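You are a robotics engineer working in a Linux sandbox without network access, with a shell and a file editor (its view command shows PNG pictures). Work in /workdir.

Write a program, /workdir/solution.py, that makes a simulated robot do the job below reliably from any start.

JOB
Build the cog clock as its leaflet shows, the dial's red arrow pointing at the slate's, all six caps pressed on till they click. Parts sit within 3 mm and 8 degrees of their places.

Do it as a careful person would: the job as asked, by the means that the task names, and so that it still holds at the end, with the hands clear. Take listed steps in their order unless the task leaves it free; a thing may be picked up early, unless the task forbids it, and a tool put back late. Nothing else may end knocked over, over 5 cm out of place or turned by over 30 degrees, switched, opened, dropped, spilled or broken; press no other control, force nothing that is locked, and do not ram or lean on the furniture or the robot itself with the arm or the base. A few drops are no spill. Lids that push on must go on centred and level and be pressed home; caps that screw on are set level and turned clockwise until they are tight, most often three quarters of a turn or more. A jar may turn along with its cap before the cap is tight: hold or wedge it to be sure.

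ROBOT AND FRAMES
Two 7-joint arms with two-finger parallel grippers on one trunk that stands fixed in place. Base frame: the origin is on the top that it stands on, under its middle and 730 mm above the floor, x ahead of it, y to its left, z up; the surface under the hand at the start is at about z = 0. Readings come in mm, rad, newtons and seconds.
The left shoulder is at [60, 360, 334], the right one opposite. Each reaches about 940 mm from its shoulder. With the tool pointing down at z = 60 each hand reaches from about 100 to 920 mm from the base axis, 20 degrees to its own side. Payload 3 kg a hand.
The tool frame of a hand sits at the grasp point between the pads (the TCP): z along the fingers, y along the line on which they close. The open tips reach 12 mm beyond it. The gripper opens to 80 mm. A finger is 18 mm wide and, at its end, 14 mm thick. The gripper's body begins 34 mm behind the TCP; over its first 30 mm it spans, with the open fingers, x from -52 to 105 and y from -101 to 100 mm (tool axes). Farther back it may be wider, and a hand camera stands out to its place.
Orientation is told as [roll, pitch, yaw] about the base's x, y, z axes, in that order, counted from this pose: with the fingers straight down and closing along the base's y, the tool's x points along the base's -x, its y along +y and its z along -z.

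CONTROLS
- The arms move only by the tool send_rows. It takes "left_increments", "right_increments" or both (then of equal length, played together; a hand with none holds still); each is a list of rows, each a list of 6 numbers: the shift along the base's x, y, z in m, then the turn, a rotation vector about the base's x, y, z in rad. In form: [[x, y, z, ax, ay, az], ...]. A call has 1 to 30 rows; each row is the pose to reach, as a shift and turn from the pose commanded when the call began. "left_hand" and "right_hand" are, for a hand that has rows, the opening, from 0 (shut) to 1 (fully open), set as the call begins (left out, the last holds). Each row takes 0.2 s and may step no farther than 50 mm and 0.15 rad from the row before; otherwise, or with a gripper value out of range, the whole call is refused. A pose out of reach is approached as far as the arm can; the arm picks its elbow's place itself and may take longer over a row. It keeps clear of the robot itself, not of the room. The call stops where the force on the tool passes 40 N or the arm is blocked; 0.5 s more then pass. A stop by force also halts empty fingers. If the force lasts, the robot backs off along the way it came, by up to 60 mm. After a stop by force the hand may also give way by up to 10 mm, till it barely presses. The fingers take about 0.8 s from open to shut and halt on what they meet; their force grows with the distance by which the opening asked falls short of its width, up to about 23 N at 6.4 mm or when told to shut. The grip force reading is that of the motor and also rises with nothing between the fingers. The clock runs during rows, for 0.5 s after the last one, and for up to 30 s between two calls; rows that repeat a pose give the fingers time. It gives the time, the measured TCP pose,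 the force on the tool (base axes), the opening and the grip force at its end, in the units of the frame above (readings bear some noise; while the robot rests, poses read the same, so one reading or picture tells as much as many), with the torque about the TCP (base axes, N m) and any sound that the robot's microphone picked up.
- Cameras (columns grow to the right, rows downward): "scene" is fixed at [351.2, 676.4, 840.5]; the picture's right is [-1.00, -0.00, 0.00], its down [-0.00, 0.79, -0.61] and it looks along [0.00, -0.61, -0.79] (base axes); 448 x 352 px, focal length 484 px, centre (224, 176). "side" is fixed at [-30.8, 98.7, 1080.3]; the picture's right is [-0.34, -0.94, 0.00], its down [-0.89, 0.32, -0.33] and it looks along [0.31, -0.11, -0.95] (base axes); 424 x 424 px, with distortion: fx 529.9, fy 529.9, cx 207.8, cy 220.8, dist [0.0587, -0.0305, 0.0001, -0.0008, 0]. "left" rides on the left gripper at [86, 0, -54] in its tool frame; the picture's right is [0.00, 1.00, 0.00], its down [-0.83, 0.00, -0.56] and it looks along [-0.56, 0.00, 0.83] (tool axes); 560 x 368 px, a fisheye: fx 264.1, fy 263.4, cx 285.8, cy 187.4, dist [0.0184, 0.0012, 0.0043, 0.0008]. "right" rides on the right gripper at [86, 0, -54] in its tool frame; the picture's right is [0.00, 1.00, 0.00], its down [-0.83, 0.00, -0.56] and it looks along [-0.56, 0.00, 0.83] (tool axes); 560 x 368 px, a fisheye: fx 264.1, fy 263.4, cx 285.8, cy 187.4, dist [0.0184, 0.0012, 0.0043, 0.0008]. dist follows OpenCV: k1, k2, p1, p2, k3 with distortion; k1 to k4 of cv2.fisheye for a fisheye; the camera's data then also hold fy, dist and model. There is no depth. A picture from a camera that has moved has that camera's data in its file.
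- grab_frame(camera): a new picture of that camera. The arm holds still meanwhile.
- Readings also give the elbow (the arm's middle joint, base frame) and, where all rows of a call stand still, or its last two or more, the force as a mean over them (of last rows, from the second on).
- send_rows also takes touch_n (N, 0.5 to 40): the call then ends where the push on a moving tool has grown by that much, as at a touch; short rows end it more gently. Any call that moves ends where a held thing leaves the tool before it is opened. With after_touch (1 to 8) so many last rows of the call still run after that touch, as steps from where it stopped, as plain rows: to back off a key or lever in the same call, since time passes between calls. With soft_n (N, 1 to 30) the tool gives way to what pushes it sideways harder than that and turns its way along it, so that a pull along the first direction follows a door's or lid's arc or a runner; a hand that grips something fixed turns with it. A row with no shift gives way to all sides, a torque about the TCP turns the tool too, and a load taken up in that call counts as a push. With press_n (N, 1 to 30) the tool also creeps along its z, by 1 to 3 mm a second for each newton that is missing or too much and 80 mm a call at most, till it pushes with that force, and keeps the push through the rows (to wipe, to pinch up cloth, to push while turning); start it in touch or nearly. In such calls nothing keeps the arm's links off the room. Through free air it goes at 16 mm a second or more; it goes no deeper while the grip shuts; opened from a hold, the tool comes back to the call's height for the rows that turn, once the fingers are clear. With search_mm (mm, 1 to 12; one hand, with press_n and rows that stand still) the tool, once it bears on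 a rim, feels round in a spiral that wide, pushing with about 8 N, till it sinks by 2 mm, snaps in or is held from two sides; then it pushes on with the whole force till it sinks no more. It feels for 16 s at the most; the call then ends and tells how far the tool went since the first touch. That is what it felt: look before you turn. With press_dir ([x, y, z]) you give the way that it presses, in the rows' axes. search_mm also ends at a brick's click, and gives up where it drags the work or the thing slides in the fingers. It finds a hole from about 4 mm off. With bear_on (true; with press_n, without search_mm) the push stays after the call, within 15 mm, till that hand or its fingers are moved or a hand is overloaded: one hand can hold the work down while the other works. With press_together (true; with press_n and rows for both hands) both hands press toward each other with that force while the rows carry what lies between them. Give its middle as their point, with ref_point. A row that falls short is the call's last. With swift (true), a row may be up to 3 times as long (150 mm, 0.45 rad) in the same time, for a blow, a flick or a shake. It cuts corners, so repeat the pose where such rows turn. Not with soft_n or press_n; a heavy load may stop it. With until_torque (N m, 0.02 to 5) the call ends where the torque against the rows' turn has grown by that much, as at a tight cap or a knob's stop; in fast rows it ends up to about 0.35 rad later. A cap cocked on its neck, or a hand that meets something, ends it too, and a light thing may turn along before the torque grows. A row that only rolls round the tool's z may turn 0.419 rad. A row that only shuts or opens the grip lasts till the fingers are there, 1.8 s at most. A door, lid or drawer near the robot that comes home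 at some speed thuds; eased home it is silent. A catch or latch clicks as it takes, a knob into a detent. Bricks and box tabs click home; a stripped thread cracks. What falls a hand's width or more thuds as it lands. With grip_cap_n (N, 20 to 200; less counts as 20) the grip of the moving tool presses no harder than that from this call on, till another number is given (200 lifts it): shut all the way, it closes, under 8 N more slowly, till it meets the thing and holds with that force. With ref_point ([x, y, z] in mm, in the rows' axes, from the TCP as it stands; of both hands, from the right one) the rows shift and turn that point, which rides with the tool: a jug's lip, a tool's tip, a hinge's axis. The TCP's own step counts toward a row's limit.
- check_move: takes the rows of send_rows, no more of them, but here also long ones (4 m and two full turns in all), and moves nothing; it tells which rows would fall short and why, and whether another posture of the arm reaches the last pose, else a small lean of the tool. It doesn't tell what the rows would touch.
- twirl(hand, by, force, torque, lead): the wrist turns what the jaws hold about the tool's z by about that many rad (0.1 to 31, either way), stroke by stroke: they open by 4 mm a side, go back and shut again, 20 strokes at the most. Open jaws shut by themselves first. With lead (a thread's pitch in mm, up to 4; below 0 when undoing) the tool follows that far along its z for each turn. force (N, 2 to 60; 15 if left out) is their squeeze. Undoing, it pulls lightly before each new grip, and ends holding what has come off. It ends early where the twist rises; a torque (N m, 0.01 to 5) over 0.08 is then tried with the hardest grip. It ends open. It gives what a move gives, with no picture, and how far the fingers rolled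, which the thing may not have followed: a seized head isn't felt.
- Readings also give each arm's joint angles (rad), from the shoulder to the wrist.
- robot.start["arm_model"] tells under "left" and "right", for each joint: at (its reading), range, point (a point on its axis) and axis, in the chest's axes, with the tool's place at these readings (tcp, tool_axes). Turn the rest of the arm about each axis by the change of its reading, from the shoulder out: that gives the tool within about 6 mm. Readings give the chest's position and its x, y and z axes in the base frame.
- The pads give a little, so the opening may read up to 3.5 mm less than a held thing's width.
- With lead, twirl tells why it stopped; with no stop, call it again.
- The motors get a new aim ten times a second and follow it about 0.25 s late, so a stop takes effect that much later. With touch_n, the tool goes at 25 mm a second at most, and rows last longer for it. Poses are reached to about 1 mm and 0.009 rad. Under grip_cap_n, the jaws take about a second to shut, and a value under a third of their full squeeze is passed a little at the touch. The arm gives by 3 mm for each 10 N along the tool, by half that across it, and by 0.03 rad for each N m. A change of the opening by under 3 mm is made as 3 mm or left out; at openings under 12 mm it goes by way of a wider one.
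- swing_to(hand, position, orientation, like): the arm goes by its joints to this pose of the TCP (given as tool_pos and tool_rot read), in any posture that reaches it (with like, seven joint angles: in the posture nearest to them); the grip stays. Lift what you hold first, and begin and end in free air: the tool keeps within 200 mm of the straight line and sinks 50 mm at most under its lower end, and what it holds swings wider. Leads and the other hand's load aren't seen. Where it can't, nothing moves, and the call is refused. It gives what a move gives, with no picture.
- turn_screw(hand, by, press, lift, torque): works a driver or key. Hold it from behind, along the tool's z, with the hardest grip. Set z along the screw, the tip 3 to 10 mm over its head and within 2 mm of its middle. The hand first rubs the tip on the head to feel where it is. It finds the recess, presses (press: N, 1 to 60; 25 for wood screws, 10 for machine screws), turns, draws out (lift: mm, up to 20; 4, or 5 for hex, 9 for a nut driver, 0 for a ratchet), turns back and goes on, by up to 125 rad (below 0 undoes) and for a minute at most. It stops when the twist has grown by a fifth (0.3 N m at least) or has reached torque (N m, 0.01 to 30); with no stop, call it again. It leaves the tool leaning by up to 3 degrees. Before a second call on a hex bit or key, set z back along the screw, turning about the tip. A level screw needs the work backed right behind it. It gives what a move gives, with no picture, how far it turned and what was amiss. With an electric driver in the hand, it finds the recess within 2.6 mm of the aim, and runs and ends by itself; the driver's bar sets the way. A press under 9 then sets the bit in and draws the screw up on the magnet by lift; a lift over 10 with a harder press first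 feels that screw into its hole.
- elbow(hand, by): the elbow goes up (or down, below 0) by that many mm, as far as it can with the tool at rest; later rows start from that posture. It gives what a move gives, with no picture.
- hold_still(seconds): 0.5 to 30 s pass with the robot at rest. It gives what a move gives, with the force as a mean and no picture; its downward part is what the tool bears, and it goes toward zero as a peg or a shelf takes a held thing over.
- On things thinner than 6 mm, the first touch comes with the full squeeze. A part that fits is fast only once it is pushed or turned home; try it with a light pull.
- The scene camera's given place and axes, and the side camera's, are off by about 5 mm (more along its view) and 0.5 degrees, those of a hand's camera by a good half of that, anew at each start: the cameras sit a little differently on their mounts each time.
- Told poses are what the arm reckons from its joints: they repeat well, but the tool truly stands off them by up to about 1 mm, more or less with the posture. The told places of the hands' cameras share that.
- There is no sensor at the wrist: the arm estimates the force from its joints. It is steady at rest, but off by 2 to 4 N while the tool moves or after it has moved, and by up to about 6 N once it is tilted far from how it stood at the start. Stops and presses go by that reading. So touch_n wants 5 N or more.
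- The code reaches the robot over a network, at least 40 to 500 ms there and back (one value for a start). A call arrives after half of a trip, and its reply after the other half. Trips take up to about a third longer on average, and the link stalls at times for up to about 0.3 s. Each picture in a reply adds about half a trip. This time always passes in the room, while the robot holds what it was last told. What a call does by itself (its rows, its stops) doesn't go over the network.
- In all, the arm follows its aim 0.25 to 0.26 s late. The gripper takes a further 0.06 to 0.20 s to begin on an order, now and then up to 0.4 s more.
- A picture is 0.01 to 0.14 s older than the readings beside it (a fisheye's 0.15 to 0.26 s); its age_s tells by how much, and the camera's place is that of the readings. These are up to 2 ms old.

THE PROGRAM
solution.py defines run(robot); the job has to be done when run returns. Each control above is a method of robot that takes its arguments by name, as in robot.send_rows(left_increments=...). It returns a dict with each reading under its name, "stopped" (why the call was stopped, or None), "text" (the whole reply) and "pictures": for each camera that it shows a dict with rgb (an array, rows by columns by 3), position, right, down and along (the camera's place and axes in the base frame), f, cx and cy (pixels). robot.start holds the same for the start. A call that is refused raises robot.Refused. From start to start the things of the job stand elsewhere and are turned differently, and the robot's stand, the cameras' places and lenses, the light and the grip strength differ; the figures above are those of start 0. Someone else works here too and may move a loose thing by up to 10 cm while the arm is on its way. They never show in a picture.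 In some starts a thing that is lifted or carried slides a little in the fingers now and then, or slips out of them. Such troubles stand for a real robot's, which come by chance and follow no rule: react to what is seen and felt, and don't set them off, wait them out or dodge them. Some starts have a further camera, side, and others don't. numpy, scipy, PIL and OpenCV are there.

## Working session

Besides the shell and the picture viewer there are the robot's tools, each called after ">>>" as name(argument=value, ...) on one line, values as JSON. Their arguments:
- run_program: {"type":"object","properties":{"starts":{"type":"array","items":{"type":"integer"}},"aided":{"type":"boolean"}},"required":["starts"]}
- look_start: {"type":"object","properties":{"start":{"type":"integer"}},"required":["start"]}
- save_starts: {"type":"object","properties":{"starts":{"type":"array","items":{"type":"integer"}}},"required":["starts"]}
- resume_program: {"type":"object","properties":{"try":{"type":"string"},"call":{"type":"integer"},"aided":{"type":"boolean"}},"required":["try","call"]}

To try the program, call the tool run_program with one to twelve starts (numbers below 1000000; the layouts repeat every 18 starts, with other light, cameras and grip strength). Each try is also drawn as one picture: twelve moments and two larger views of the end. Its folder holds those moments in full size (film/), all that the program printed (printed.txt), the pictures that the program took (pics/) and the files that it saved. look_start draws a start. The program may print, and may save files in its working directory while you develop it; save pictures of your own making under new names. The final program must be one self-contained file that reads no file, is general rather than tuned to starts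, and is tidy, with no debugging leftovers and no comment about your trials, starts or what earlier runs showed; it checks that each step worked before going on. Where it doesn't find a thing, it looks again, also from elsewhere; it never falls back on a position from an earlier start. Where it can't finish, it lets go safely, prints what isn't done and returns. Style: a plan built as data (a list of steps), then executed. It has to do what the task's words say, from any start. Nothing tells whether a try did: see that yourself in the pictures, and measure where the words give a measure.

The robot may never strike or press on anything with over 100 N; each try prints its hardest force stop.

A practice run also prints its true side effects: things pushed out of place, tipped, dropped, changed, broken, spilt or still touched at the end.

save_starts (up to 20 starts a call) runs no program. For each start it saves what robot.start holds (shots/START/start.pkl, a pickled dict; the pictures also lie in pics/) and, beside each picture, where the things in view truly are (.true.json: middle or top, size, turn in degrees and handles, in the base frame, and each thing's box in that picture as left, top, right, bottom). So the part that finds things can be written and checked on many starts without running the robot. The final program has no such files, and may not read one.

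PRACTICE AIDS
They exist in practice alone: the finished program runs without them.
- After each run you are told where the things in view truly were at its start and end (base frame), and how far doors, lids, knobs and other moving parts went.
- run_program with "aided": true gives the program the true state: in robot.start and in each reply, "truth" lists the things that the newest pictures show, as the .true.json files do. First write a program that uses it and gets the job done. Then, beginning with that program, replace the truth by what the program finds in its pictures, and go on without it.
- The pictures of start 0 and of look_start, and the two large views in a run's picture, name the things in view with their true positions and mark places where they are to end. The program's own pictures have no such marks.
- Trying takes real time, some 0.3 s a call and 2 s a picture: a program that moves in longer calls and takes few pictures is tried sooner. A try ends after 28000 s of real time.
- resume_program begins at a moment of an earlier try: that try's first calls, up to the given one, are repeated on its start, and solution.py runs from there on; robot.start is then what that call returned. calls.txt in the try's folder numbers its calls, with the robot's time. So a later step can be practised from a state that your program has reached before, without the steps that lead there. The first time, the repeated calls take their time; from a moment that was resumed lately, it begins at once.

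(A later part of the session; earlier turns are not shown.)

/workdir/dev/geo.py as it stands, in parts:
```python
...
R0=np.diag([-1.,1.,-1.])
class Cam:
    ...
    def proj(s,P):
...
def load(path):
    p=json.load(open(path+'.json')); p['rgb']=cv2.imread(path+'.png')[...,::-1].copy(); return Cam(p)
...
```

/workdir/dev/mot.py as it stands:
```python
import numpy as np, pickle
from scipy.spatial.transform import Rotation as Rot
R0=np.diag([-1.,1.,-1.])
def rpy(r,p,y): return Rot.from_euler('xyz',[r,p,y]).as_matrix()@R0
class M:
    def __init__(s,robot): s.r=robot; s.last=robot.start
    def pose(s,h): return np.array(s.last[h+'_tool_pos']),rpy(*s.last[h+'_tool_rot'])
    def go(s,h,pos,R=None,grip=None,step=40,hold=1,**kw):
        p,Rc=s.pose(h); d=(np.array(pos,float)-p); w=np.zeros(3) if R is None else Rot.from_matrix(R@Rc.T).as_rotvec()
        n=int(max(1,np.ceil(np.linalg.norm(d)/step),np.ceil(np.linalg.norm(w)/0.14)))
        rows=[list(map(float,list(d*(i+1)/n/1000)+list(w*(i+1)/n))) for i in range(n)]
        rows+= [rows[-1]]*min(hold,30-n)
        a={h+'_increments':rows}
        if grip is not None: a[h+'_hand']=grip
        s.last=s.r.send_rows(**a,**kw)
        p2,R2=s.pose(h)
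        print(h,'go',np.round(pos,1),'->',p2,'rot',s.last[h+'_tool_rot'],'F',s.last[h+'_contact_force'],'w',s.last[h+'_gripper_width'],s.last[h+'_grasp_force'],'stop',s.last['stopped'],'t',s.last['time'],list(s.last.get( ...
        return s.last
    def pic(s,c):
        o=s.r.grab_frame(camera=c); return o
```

>>> run_program(starts=[1], aided=true)

```text
start 1: the program ran to its end; ended at 30 s after 26 calls; force stops 0; side effects: none; picture: runs/004_start1/film.png
truly, at the start (base frame, mm): slate plaque middle [365.0, 0.0, 52.0], turned -90.0 degrees; big brass wheel middle [472.0, 306.0, 18.0], turned 164.0 degrees; copper wheel middle [460.0, 200.0, 18.0], turned -90.0 degrees; short spacer middle [135.0, 211.0, 5.0], turned -165.0 degrees; big steel wheel middle [489.0, -315.0, 18.0], turned -92.0 degrees; teal wheel middle [476.0, -168.0, 18.0], turned 128.0 degrees; short spacer middle [218.0, 118.0, 17.0], turned 50.0 degrees; small brass wheel middle [330.0, 203.0, 18.0], turned -180.0 degrees; middle spacer middle [227.0, 327.0, 22.0], turned -142.0 degrees; tall spacer middle [154.0, 118.0, 15.0], turned 146.0 degrees; clock dial middle [335.0, -292.0, 18.0], turned -90.0 degrees; hour hand middle [147.0, -41.0, 5.0], turned -101.0 degrees; minute hand middle [140.0, 61.0, 5.0], turned -33.0 degrees; pearl cap middle [237.0, 165.0, 18.0], turned -90.0 degrees; pearl cap middle [143.0, -162.0, 6.0], turned 113.0 degrees; pearl cap middle [65.0, 158.0, 6.0], turned 98.0 degrees
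truly, at the end (base frame, mm): slate plaque middle [365.0, 0.0, 52.0], turned -90.0 degrees; big brass wheel middle [472.0, 306.0, 18.0], turned 164.0 degrees; copper wheel middle [460.0, 200.0, 18.0], turned -90.0 degrees; short spacer middle [135.0, 211.0, 5.0], turned -165.0 degrees; big steel wheel middle [489.0, -315.0, 18.0], turned -92.0 degrees; teal wheel middle [476.0, -168.0, 18.0], turned 128.0 degrees; short spacer middle [218.0, 118.0, 17.0], turned 50.0 degrees; small brass wheel middle [330.0, 203.0, 18.0], turned -180.0 degrees; middle spacer middle [227.0, 327.0, 22.0], turned -142.0 degrees; tall spacer middle [154.0, 118.0, 15.0], turned 146.0 degrees; clock dial middle [335.0, -292.0, 18.0], turned -90.0 degrees; hour hand middle [147.0, -41.0, 5.0], turned -101.0 degrees; minute hand middle [140.0, 61.0, 5.0], turned -33.0 degrees; pearl cap middle [237.0, 165.0, 18.0], turned -90.0 degrees; pearl cap middle [143.0, -162.0, 6.0], turned 113.0 degrees; pearl cap middle [65.0, 158.0, 6.0], turned 98.0 degrees
right go [ 400 -500  300] -> [ 401.5 -492.5  297.7] rot [-0.024, 0.009, 0.038] F [8.6, 28.7, -5.7] w 79.9 0.1 stop None t 2.3 []
left go [560 150 260] -> [560.3 150.  260.7] rot [0.003, -0.468, -0.003] F [1.0, -0.4, 0.4] w 79.9 0.1 stop None t 4.1 []
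left go [648.9 143.9 246.5] -> [648.5 144.3 245.6] rot [-0.002, -0.475, 0.0] F [0.6, -0.4, 0.7] w 79.9 0.1 stop None t 5.7 []
left go [644.7  37.5 246.5] -> [644.6  36.6 246.8] rot [-0.002, -0.464, 0.002] F [0.3, -0.5, -0.5] w 79.9 0.0 stop None t 7.8 []
left go [640.7 -64.7 246.5] -> [640.9 -64.4 246.2] rot [-0.003, -0.471, 0.002] F [1.5, -1.0, 1.0] w 79.9 0.1 stop None t 10.0 []
left go [ 636.6 -171.1  246.5] -> [ 636.  -170.9  246.5] rot [0.004, -0.469, -0.002] F [0.4, -0.5, 0.9] w 79.9 0.1 stop None t 12.2 []
left go [ 595.2 -169.2  171.9] -> [ 596.2 -169.2  172.4] rot [0.004, -0.471, 0.0] F [-0.1, 1.0, 0.9] w 79.9 0.1 stop None t 14.3 []
left go [599.3 -62.7 171.9] -> [598.9 -63.  171.6] rot [-0.002, -0.475, 0.0] F [1.4, -0.1, -0.2] w 79.9 0.1 stop None t 16.3 []
left go [603.3  39.4 171.9] -> [603.7  39.9 172.7] rot [-0.002, -0.468, 0.002] F [0.7, -1.4, -0.4] w 79.9 0.0 stop None t 18.4 []
left go [607.5 145.9 171.9] -> [606.3 145.7 171.2] rot [-0.002, -0.468, 0.002] F [-0.5, -2.2, 1.6] w 79.9 0.1 stop None t 20.5 []
left go [566.  147.9  97.3] -> [566.8 148.3  97.9] rot [-0.002, -0.468, 0.002] F [0.9, 0.3, 1.0] w 79.9 0.1 stop None t 22.5 []
left go [561.9  41.4  97.3] -> [562.2  41.8  97.2] rot [0.002, -0.473, -0.005] F [1.1, -1.2, 0.0] w 79.9 0.1 stop None t 25.3 []
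left go [557.9 -60.7  97.3] -> [557.6 -61.   96.5] rot [0.004, -0.468, -0.002] F [0.7, 0.8, -0.3] w 79.9 0.1 stop None t 27.5 []
left go [ 553.8 -167.2   97.3] -> [ 553.7 -166.9   98. ] rot [-0.002, -0.473, 0.004] F [0.3, 1.3, -0.9] w 79.9 0.1 stop None t 29.5 []
```

```bash
cd /workdir; python3 - <<'E'
import sys,glob; sys.path.insert(0,'dev')
from geo import *
fs=sorted(glob.glob('runs/004_start1/pics/*left.png'))[1:]
cams=[load(f[:-4]) for f in fs]
BL=np.array([555.7,204.4,-2]);BR=np.array([539.1,-221.3,-2]);TL=np.array([703.6,197.3,264.4])
eu=(BR-BL)/np.linalg.norm(BR-BL); ev=(TL-BL); ev-=eu*(ev@eu); ev/=np.linalg.norm(ev)
k=0; tiles={}
for i,v in enumerate([0.73,0.45,0.17]):
    for j,u in list(enumerate([0.13,0.38,0.62,0.87]))[::(1 if i%2==0 else -1)]:
        P=BL+(BR-BL)*u+(TL-BL)*v
        a,b=np.meshgrid(np.arange(-58,58,1/7),np.arange(48,-48,-1/7))
        px=cams[k].proj(P+a[...,None]*eu+b[...,None]*ev).astype(np.float32)
        t=cv2.remap(cams[k].rgb,px[...,0],px[...,1],cv2.INTER_CUBIC).astype(float)
        t=np.clip(t/np.percentile(t,90)*235,0,255).astype(np.uint8)
        tiles[i*4+j]=t; k+=1
for n,g in enumerate([(0,1,2,3),(4,5,6,7),(8,9,10,11)]):
    im=np.vstack([np.hstack([tiles[g[0]],tiles[g[1]]]),np.hstack([tiles[g[2]],tiles[g[3]]])])
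    cv2.imwrite(f'view/leaf{n}.png',im[...,::-1])
E
```

```text
(no output)
```

View /workdir/view/leaf0.png

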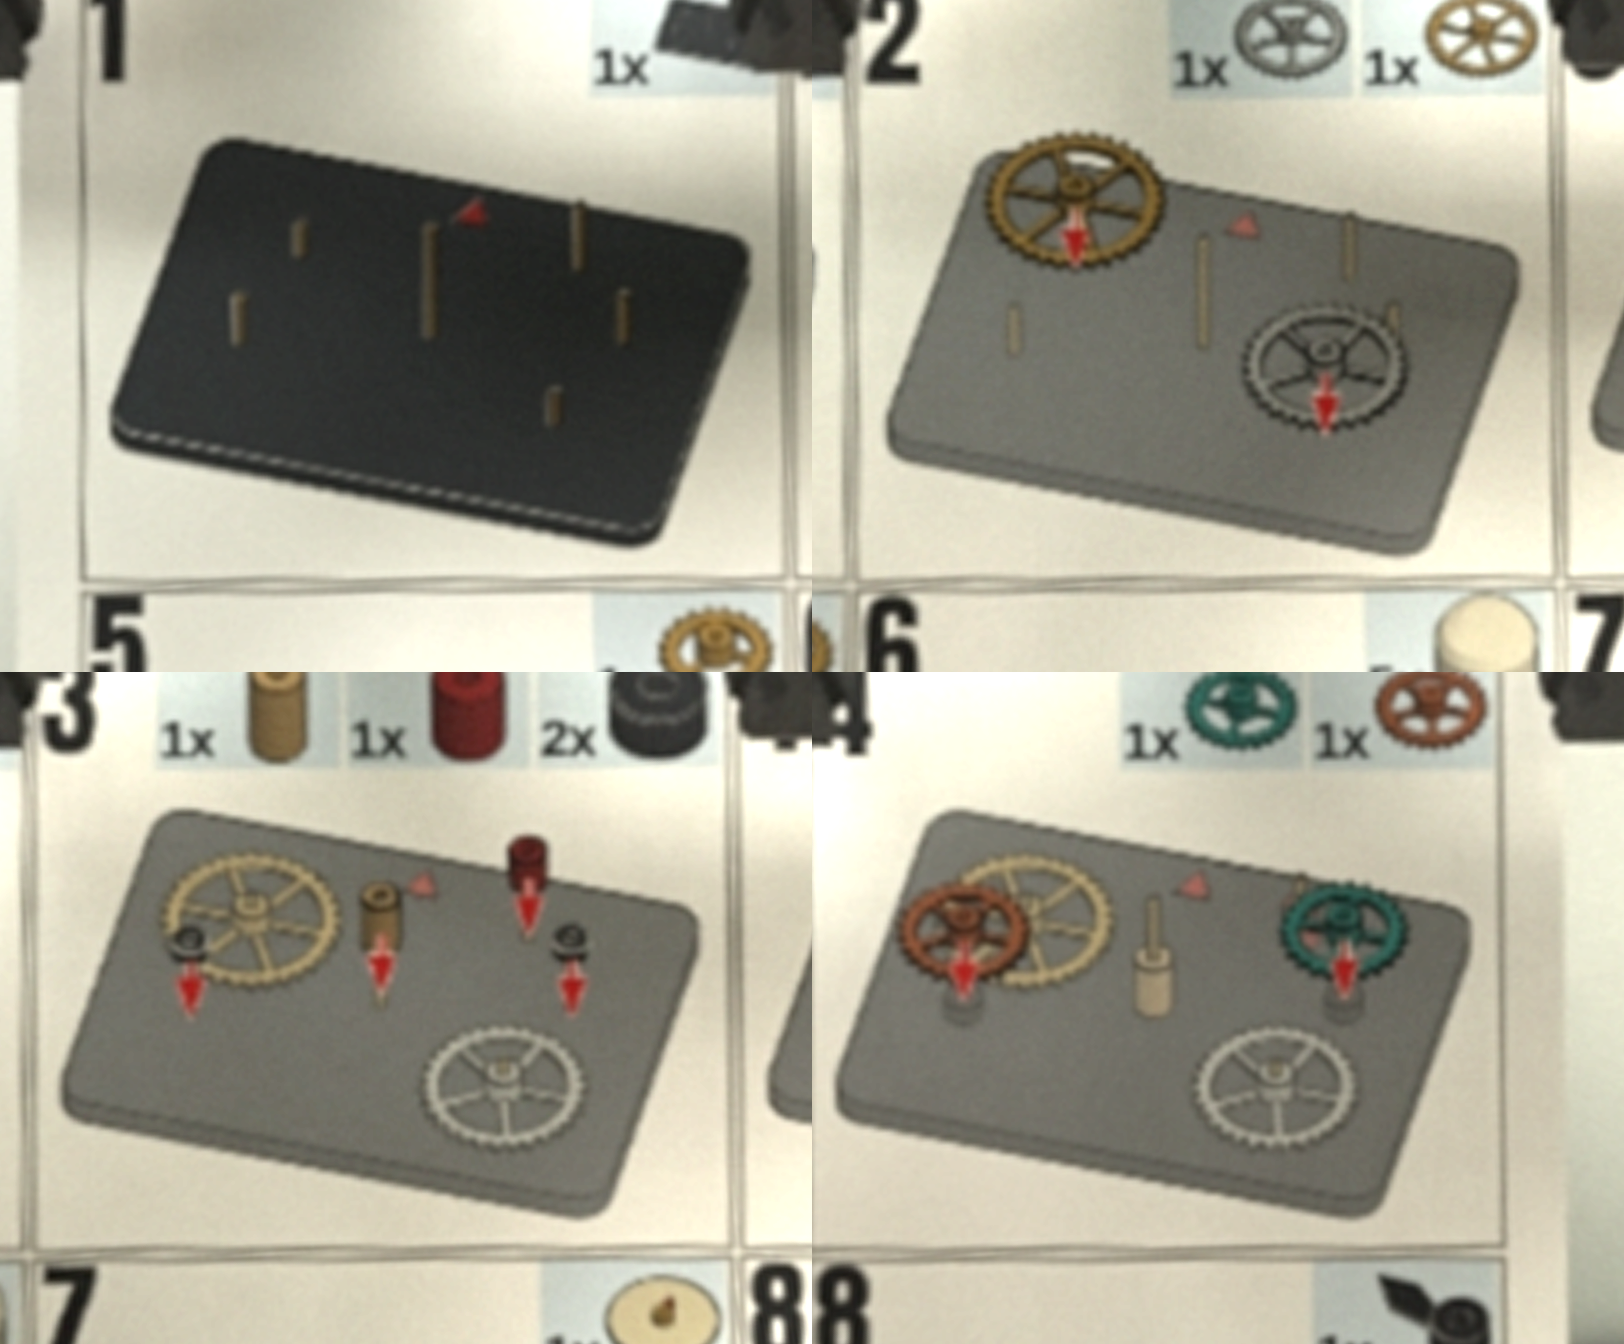

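View /workdir/view/leaf1.png

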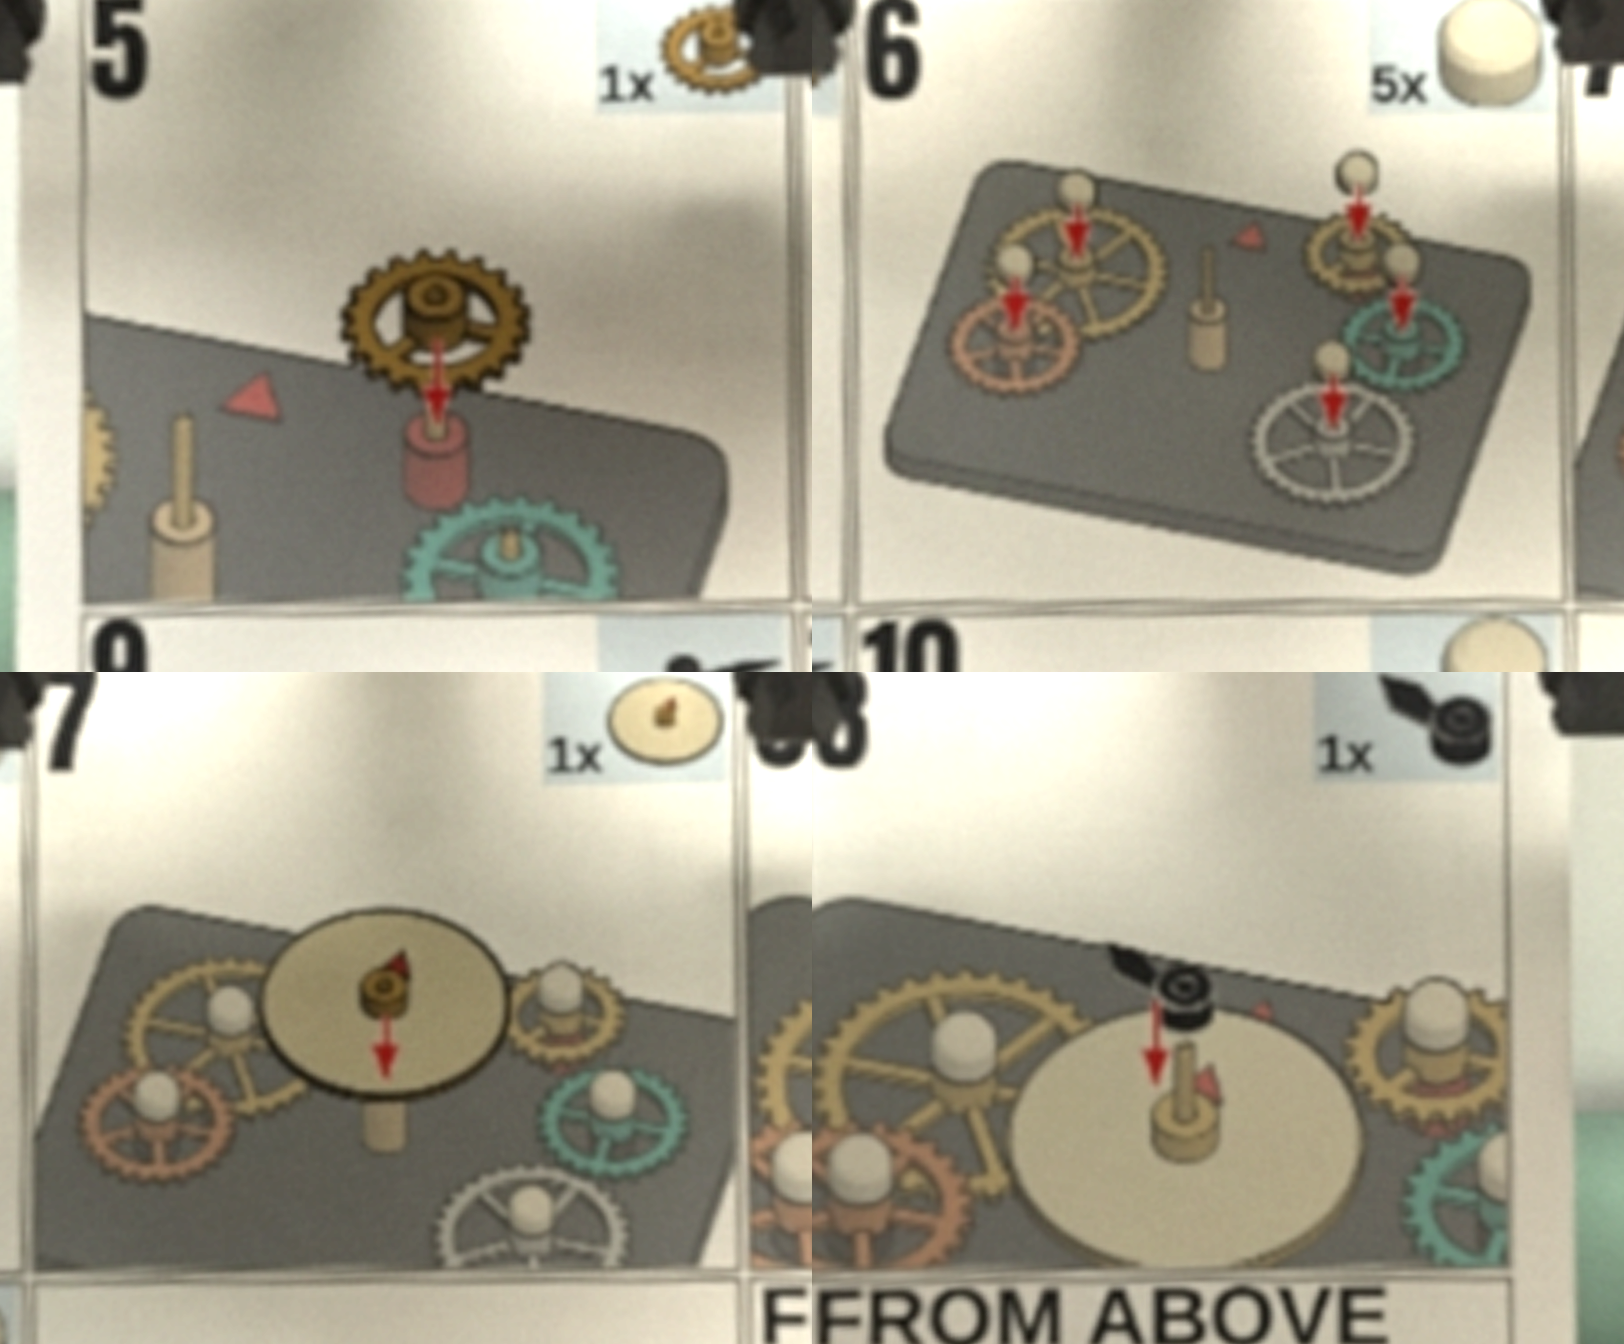

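View /workdir/view/leaf2.png

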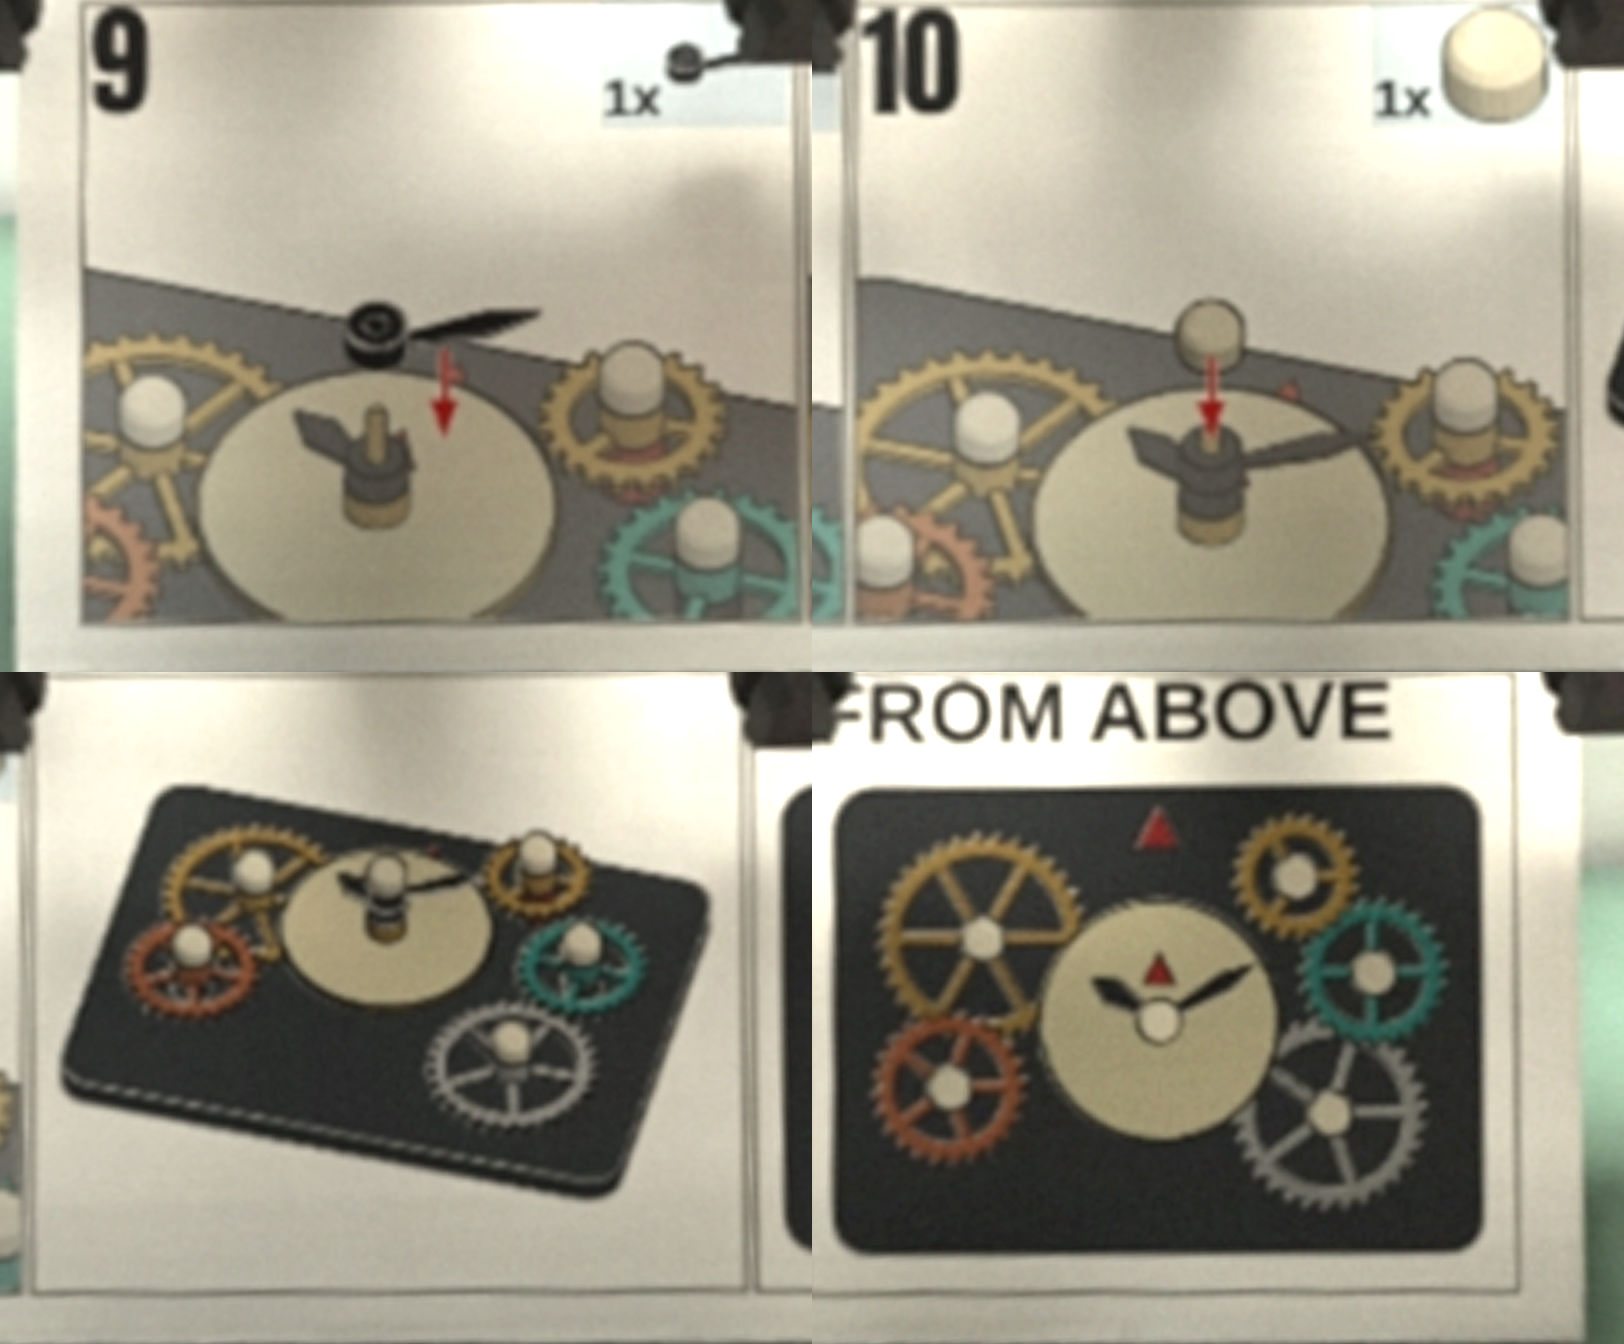

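View /workdir/runs/004_start1/film.png

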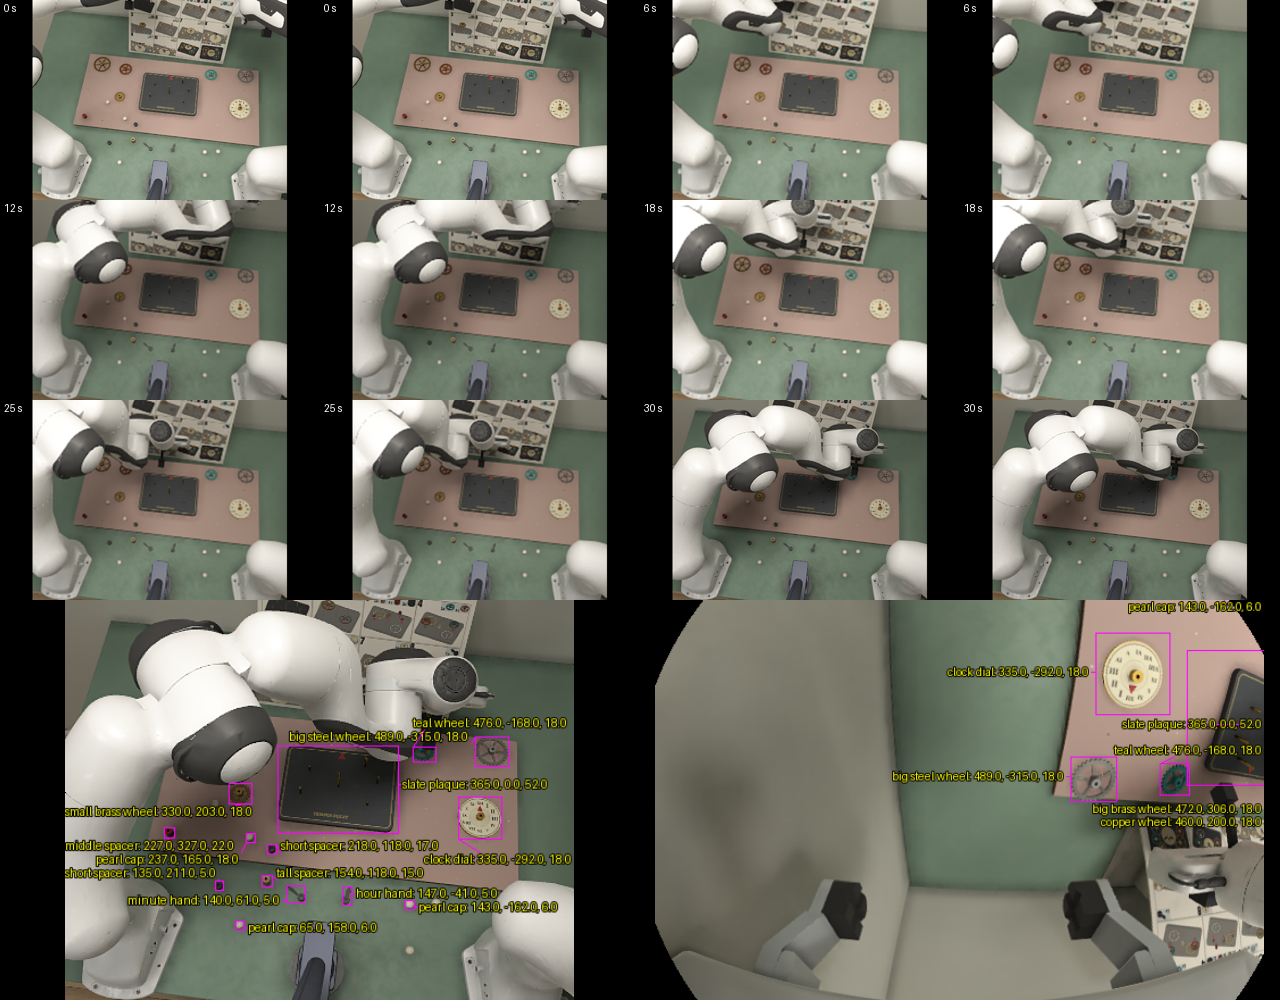

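```bash
cd /workdir; (cat dev/mot.py; cat <<'E'
def run(robot):
    m=M(robot)
    m.go('right',[430,-300,250],rpy(0,-0.4,1.57))
    m.go('left',[430,80,230],rpy(0,0,0))
    m.go('right',[430,-100,240],rpy(0,-0.9,1.57)); m.pic('right'); m.pic('left')
    m.go('left',[430,50,230],rpy(0,0,0.78),grip=0.2); m.pic('right'); m.pic('left')
    m.go('left',[430,20,230],rpy(0,0,-1.57)); m.pic('right'); 
    m.go('left',[430,20,230],rpy(0,0,-1.57),grip=0,hold=5); m.pic('right');  m.pic('left')
    m.go('left',[430,-30,230],rpy(0,0,-1.57),grip=0.25,hold=5); m.pic('right');  m.pic('left')
    m.go('left',[430,-30,230],rpy(0,0,-1.57),grip=1,hold=5); m.pic('right')
    m.go('left',[430,60,230],rpy(0,0,-1.57),grip=0.25,hold=5)
    m.go('left',[430,60,230],rpy(0,0,0),grip=0.25,hold=5)
    m.go('right',[430,-100,215],rpy(0,-1.3,1.57)); m.pic('right')
    m.go('left',[430,0,260],rpy(0,0,0),grip=0.25,hold=5); m.pic('right')
    m.go('left',[430,40,300],rpy(0,0,0),grip=0.25,hold=5)
    m.go('left',[430,0,260],rpy(0,0.7,1.57),grip=0.25,hold=5); m.pic('right')
E
) > solution.py
```

```text
(no output)
```

>>> run_program(starts=[1])

```text
start 1: the program ran to its end; ended at 44 s after 27 calls; force stops 0; side effects: none; picture: runs/005_start1/film.png
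truly, at the start (base frame, mm): slate plaque middle [365.0, 0.0, 52.0], turned -90.0 degrees; big brass wheel middle [472.0, 306.0, 18.0], turned 164.0 degrees; copper wheel middle [460.0, 200.0, 18.0], turned -90.0 degrees; short spacer middle [135.0, 211.0, 5.0], turned -165.0 degrees; big steel wheel middle [489.0, -315.0, 18.0], turned -92.0 degrees; teal wheel middle [476.0, -168.0, 18.0], turned 128.0 degrees; short spacer middle [218.0, 118.0, 17.0], turned 50.0 degrees; small brass wheel middle [330.0, 203.0, 18.0], turned -180.0 degrees; middle spacer middle [227.0, 327.0, 22.0], turned -142.0 degrees; tall spacer middle [154.0, 118.0, 15.0], turned 146.0 degrees; clock dial middle [335.0, -292.0, 18.0], turned -90.0 degrees; hour hand middle [147.0, -41.0, 5.0], turned -101.0 degrees; minute hand middle [140.0, 61.0, 5.0], turned -33.0 degrees; pearl cap middle [237.0, 165.0, 18.0], turned -90.0 degrees; pearl cap middle [143.0, -162.0, 6.0], turned 113.0 degrees; pearl cap middle [65.0, 158.0, 6.0], turned 98.0 degrees
truly, at the end (base frame, mm): slate plaque middle [365.0, 0.0, 52.0], turned -90.0 degrees; big brass wheel middle [472.0, 306.0, 18.0], turned 164.0 degrees; copper wheel middle [460.0, 200.0, 18.0], turned -90.0 degrees; short spacer middle [135.0, 211.0, 5.0], turned -165.0 degrees; big steel wheel middle [489.0, -315.0, 18.0], turned -92.0 degrees; teal wheel middle [476.0, -168.0, 18.0], turned 128.0 degrees; short spacer middle [218.0, 118.0, 17.0], turned 50.0 degrees; small brass wheel middle [330.0, 203.0, 18.0], turned -180.0 degrees; middle spacer middle [227.0, 327.0, 22.0], turned -142.0 degrees; tall spacer middle [154.0, 118.0, 15.0], turned 146.0 degrees; clock dial middle [335.0, -292.0, 18.0], turned -90.0 degrees;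 hour hand middle [147.0, -41.0, 5.0], turned -101.0 degrees; minute hand middle [140.0, 61.0, 5.0], turned -33.0 degrees; pearl cap middle [237.0, 165.0, 18.0], turned -90.0 degrees; pearl cap middle [143.0, -162.0, 6.0], turned 113.0 degrees; pearl cap middle [65.0, 158.0, 6.0], turned 98.0 degrees
right go [ 430 -300  250] -> [ 429.9 -300.5  249.9] rot [0.0, -0.405, 1.571] F [0.9, -1.0, 0.1] w 79.9 0.1 stop None t 3.3 []
left go [430  80 230] -> [429.3  79.9 230. ] rot [-0.002, 0.0, -0.002] F [-2.5, -0.5, 2.7] w 79.9 0.0 stop None t 5.3 []
right go [ 430 -100  240] -> [429.9 -99.9 240.1] rot [-0.004, -0.895, 1.574] F [0.5, -5.3, -0.6] w 79.9 0.1 stop None t 7.5 []
left go [430  50 230] -> [430.3  49.6 229.8] rot [0.003, 0.0, 0.78] F [0.4, 0.4, 0.2] w 15.5 0.0 stop None t 10.6 []
left go [430  20 230] -> [430.2  20.3 230. ] rot [0.0, 0.003, -1.567] F [0.4, -0.2, 1.2] w 15.5 0.0 stop None t 15.9 []
left go [430  20 230] -> [430.2  19.2 230. ] rot [0.002, -0.005, -1.574] F [0.2, 0.4, 0.5] w 0.0 24.4 stop None t 18.4 []
left go [430 -30 230] -> [429.6 -29.2 230.5] rot [0.002, 0.002, -1.574] F [1.7, -0.8, 0.1] w 20.2 0.0 stop None t 21.5 []
left go [430 -30 230] -> [429.8 -30.2 229.8] rot [-0.009, 0.002, -1.564] F [-0.4, -0.3, 0.8] w 79.6 0.1 stop None t 24.5 []
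left go [430  60 230] -> [429.7  60.  229.9] rot [0.003, 0.0, -1.569] F [-1.3, -1.7, 1.1] w 20.2 0.0 stop None t 27.4 []
left go [430  60 230] -> [430.2  60.  230.1] rot [0.005, -0.002, -0.002] F [0.0, 0.7, 0.0] w 20.2 0.1 stop None t 31.6 []
right go [ 430 -100  215] -> [ 430.3 -100.5  214.8] rot [0.015, -1.302, 1.552] F [-0.5, -1.7, -0.5] w 79.9 0.1 stop None t 33.2 []
left go [430   0 260] -> [ 4.299e+02 -2.000e-01  2.598e+02] rot [-0.005, -0.002, -0.002] F [-0.8, 0.3, 0.3] w 20.2 0.0 stop None t 35.9 []
left go [430  40 300] -> [429.7  39.8 299.7] rot [0.004, 0.0, 0.005] F [0.3, -0.6, 0.3] w 20.2 0.0 stop None t 38.5 []
left go [430   0 260] -> [430.1   0.7 260.4] rot [0.0, 0.703, 1.574] F [0.3, -0.5, -1.7] w 20.2 0.0 stop None t 42.9 []
```

```bash
cd /workdir; cat > dev/sheet.py <<'E'
import sys,glob
from PIL import Image, ImageDraw
def sheet(fs,out,cols=3,rot=True,scale=1):
    ims=[Image.open(f).convert('RGB') for f in fs]
    w,h=int(560*scale),int(368*scale)
    W=Image.new('RGB',(w*cols,h*((len(ims)+cols-1)//cols)))
    for i,(f,im) in enumerate(zip(fs,ims)):
        if rot and ('left' in f or 'right' in f): im=im.rotate(180)
        im=im.resize((w,h),Image.LANCZOS); ImageDraw.Draw(im).text((4,4),f.split('/')[-1],fill=(255,255,0))
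        W.paste(im,((i%cols)*w,(i//cols)*h))
    W.save(out)
if __name__=='__main__': sheet(sys.argv[2:],sys.argv[1])
E
python3 dev/sheet.py view/b.png $(ls runs/005_start1/pics/*.png | grep -v 000_)
```

```text
(no output)
```

View /workdir/view/b.png

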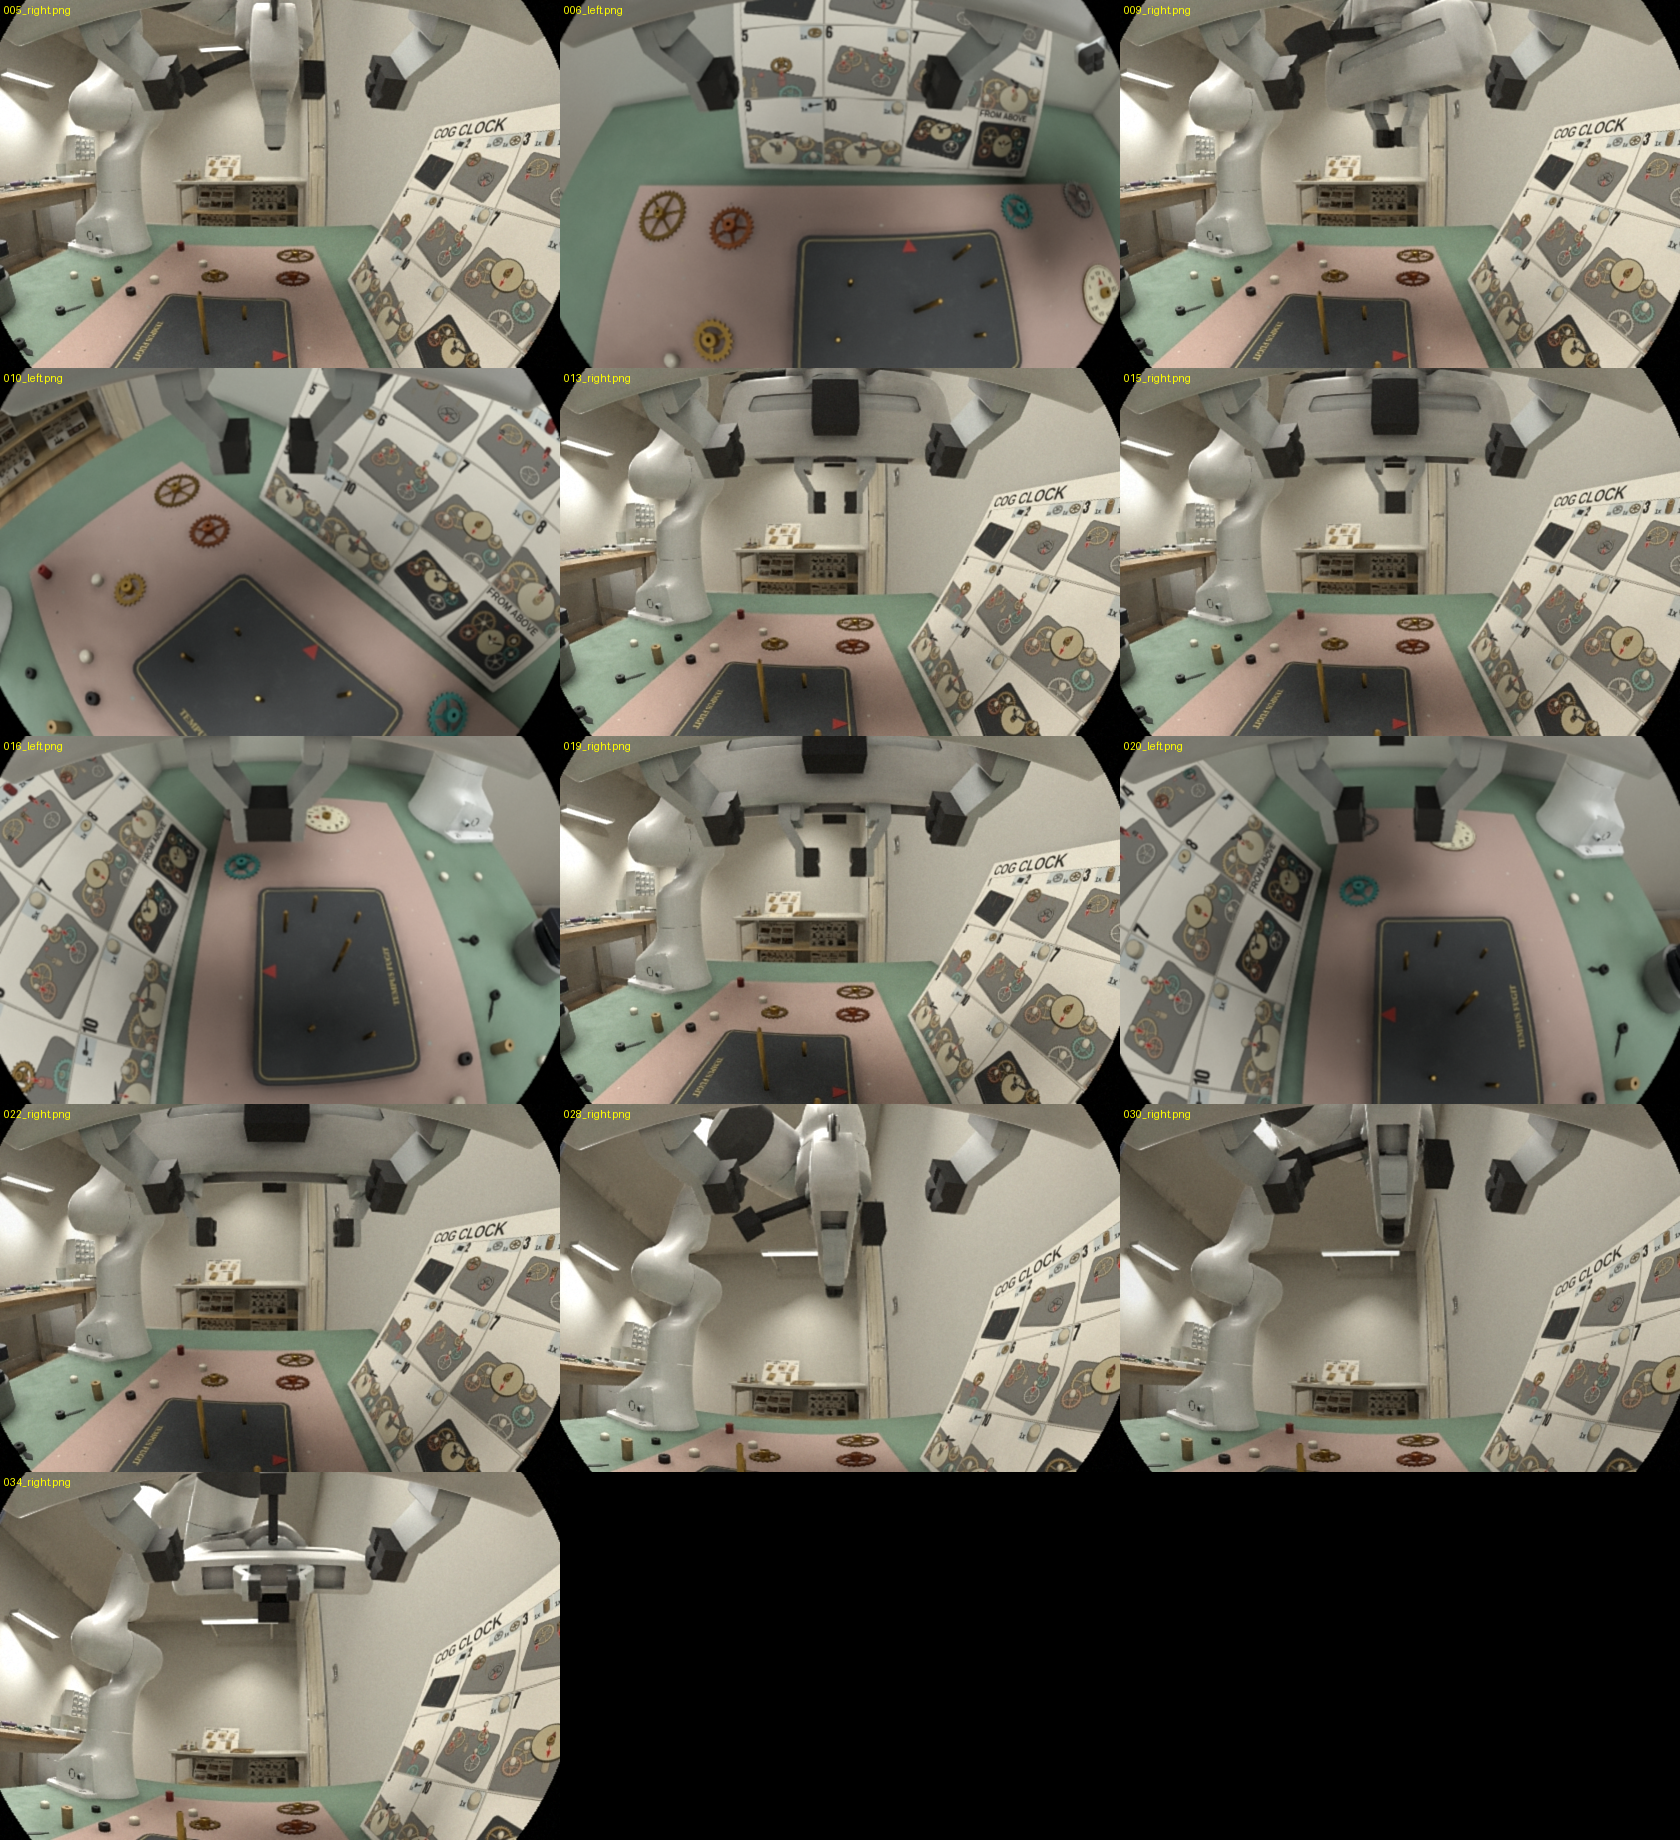

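```bash
cd /workdir; cat >> dev/geo.py <<'E'
def rpy(r,p,y): return Rot.from_euler('xyz',[r,p,y]).as_matrix()@R0
def rect(cam,P,eu,ev,ur,vr,s=6,grid=10,gain=None,lab=True):
    a,b=np.meshgrid(np.arange(ur[0],ur[1],1/s),np.arange(vr[0],vr[1],1/s))
    px=cam.proj(np.array(P,float)+a[...,None]*np.array(eu,float)+b[...,None]*np.array(ev,float)).astype(np.float32)
    t=cv2.remap(cam.rgb,px[...,0],px[...,1],cv2.INTER_CUBIC)
    if gain: t=(255*(t/255.)**gain).astype(np.uint8)
    t=np.ascontiguousarray(t)
    if grid:
        for u in range(int(np.ceil(ur[0]/grid))*grid,int(ur[1]),grid):
            for v in range(int(np.ceil(vr[0]/grid))*grid,int(vr[1]),grid):
                cv2.drawMarker(t,(int((u-ur[0])*s),int((v-vr[0])*s)),(255,0,0) if u==0 or v==0 else (0,255,255),cv2.MARKER_CROSS,5)
            if lab: cv2.putText(t,str(u),(int((u-ur[0])*s)-8,12),0,0.4,(255,255,0))
        for v in range(int(np.ceil(vr[0]/grid))*grid,int(vr[1]),grid):
            if lab: cv2.putText(t,str(v),(2,int((v-vr[0])*s)+4),0,0.4,(255,255,0))
    return t
def save(path,im): cv2.imwrite(path,np.ascontiguousarray(im[...,::-1]))
E
python3 - <<'E'
import sys; sys.path.insert(0,'dev')
from geo import *
d='runs/005_start1/pics/'
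a=rect(load(d+'028_right'),[430.2,60,230.1],[-1,0,0],[0,0,-1],(-70,120),(-130,25),s=5,gain=0.7)
b=rect(load(d+'019_right'),[429.6,-29.2-9,230.5],[1,0,0],[0,0,-1],(-40,40),(-55,22.5),s=10,grid=5,gain=0.55)
save('view/a.png',np.hstack([a,b[:a.shape[0]]]))
a=load(d+'006_left').rgb[230:368,80:480][::-1,::-1]; b=load(d+'020_left').rgb[230:368,80:480][::-1,::-1]; c=load(d+'005_right').rgb[230:368,80:480][::-1,::-1]
im=cv2.resize(np.vstack([a,b,c]),None,fx=3,fy=3,interpolation=cv2.INTER_CUBIC); save('view/b.png',(255*(im/255.)**0.55).astype(np.uint8))
E
```

```text
(no output)
```

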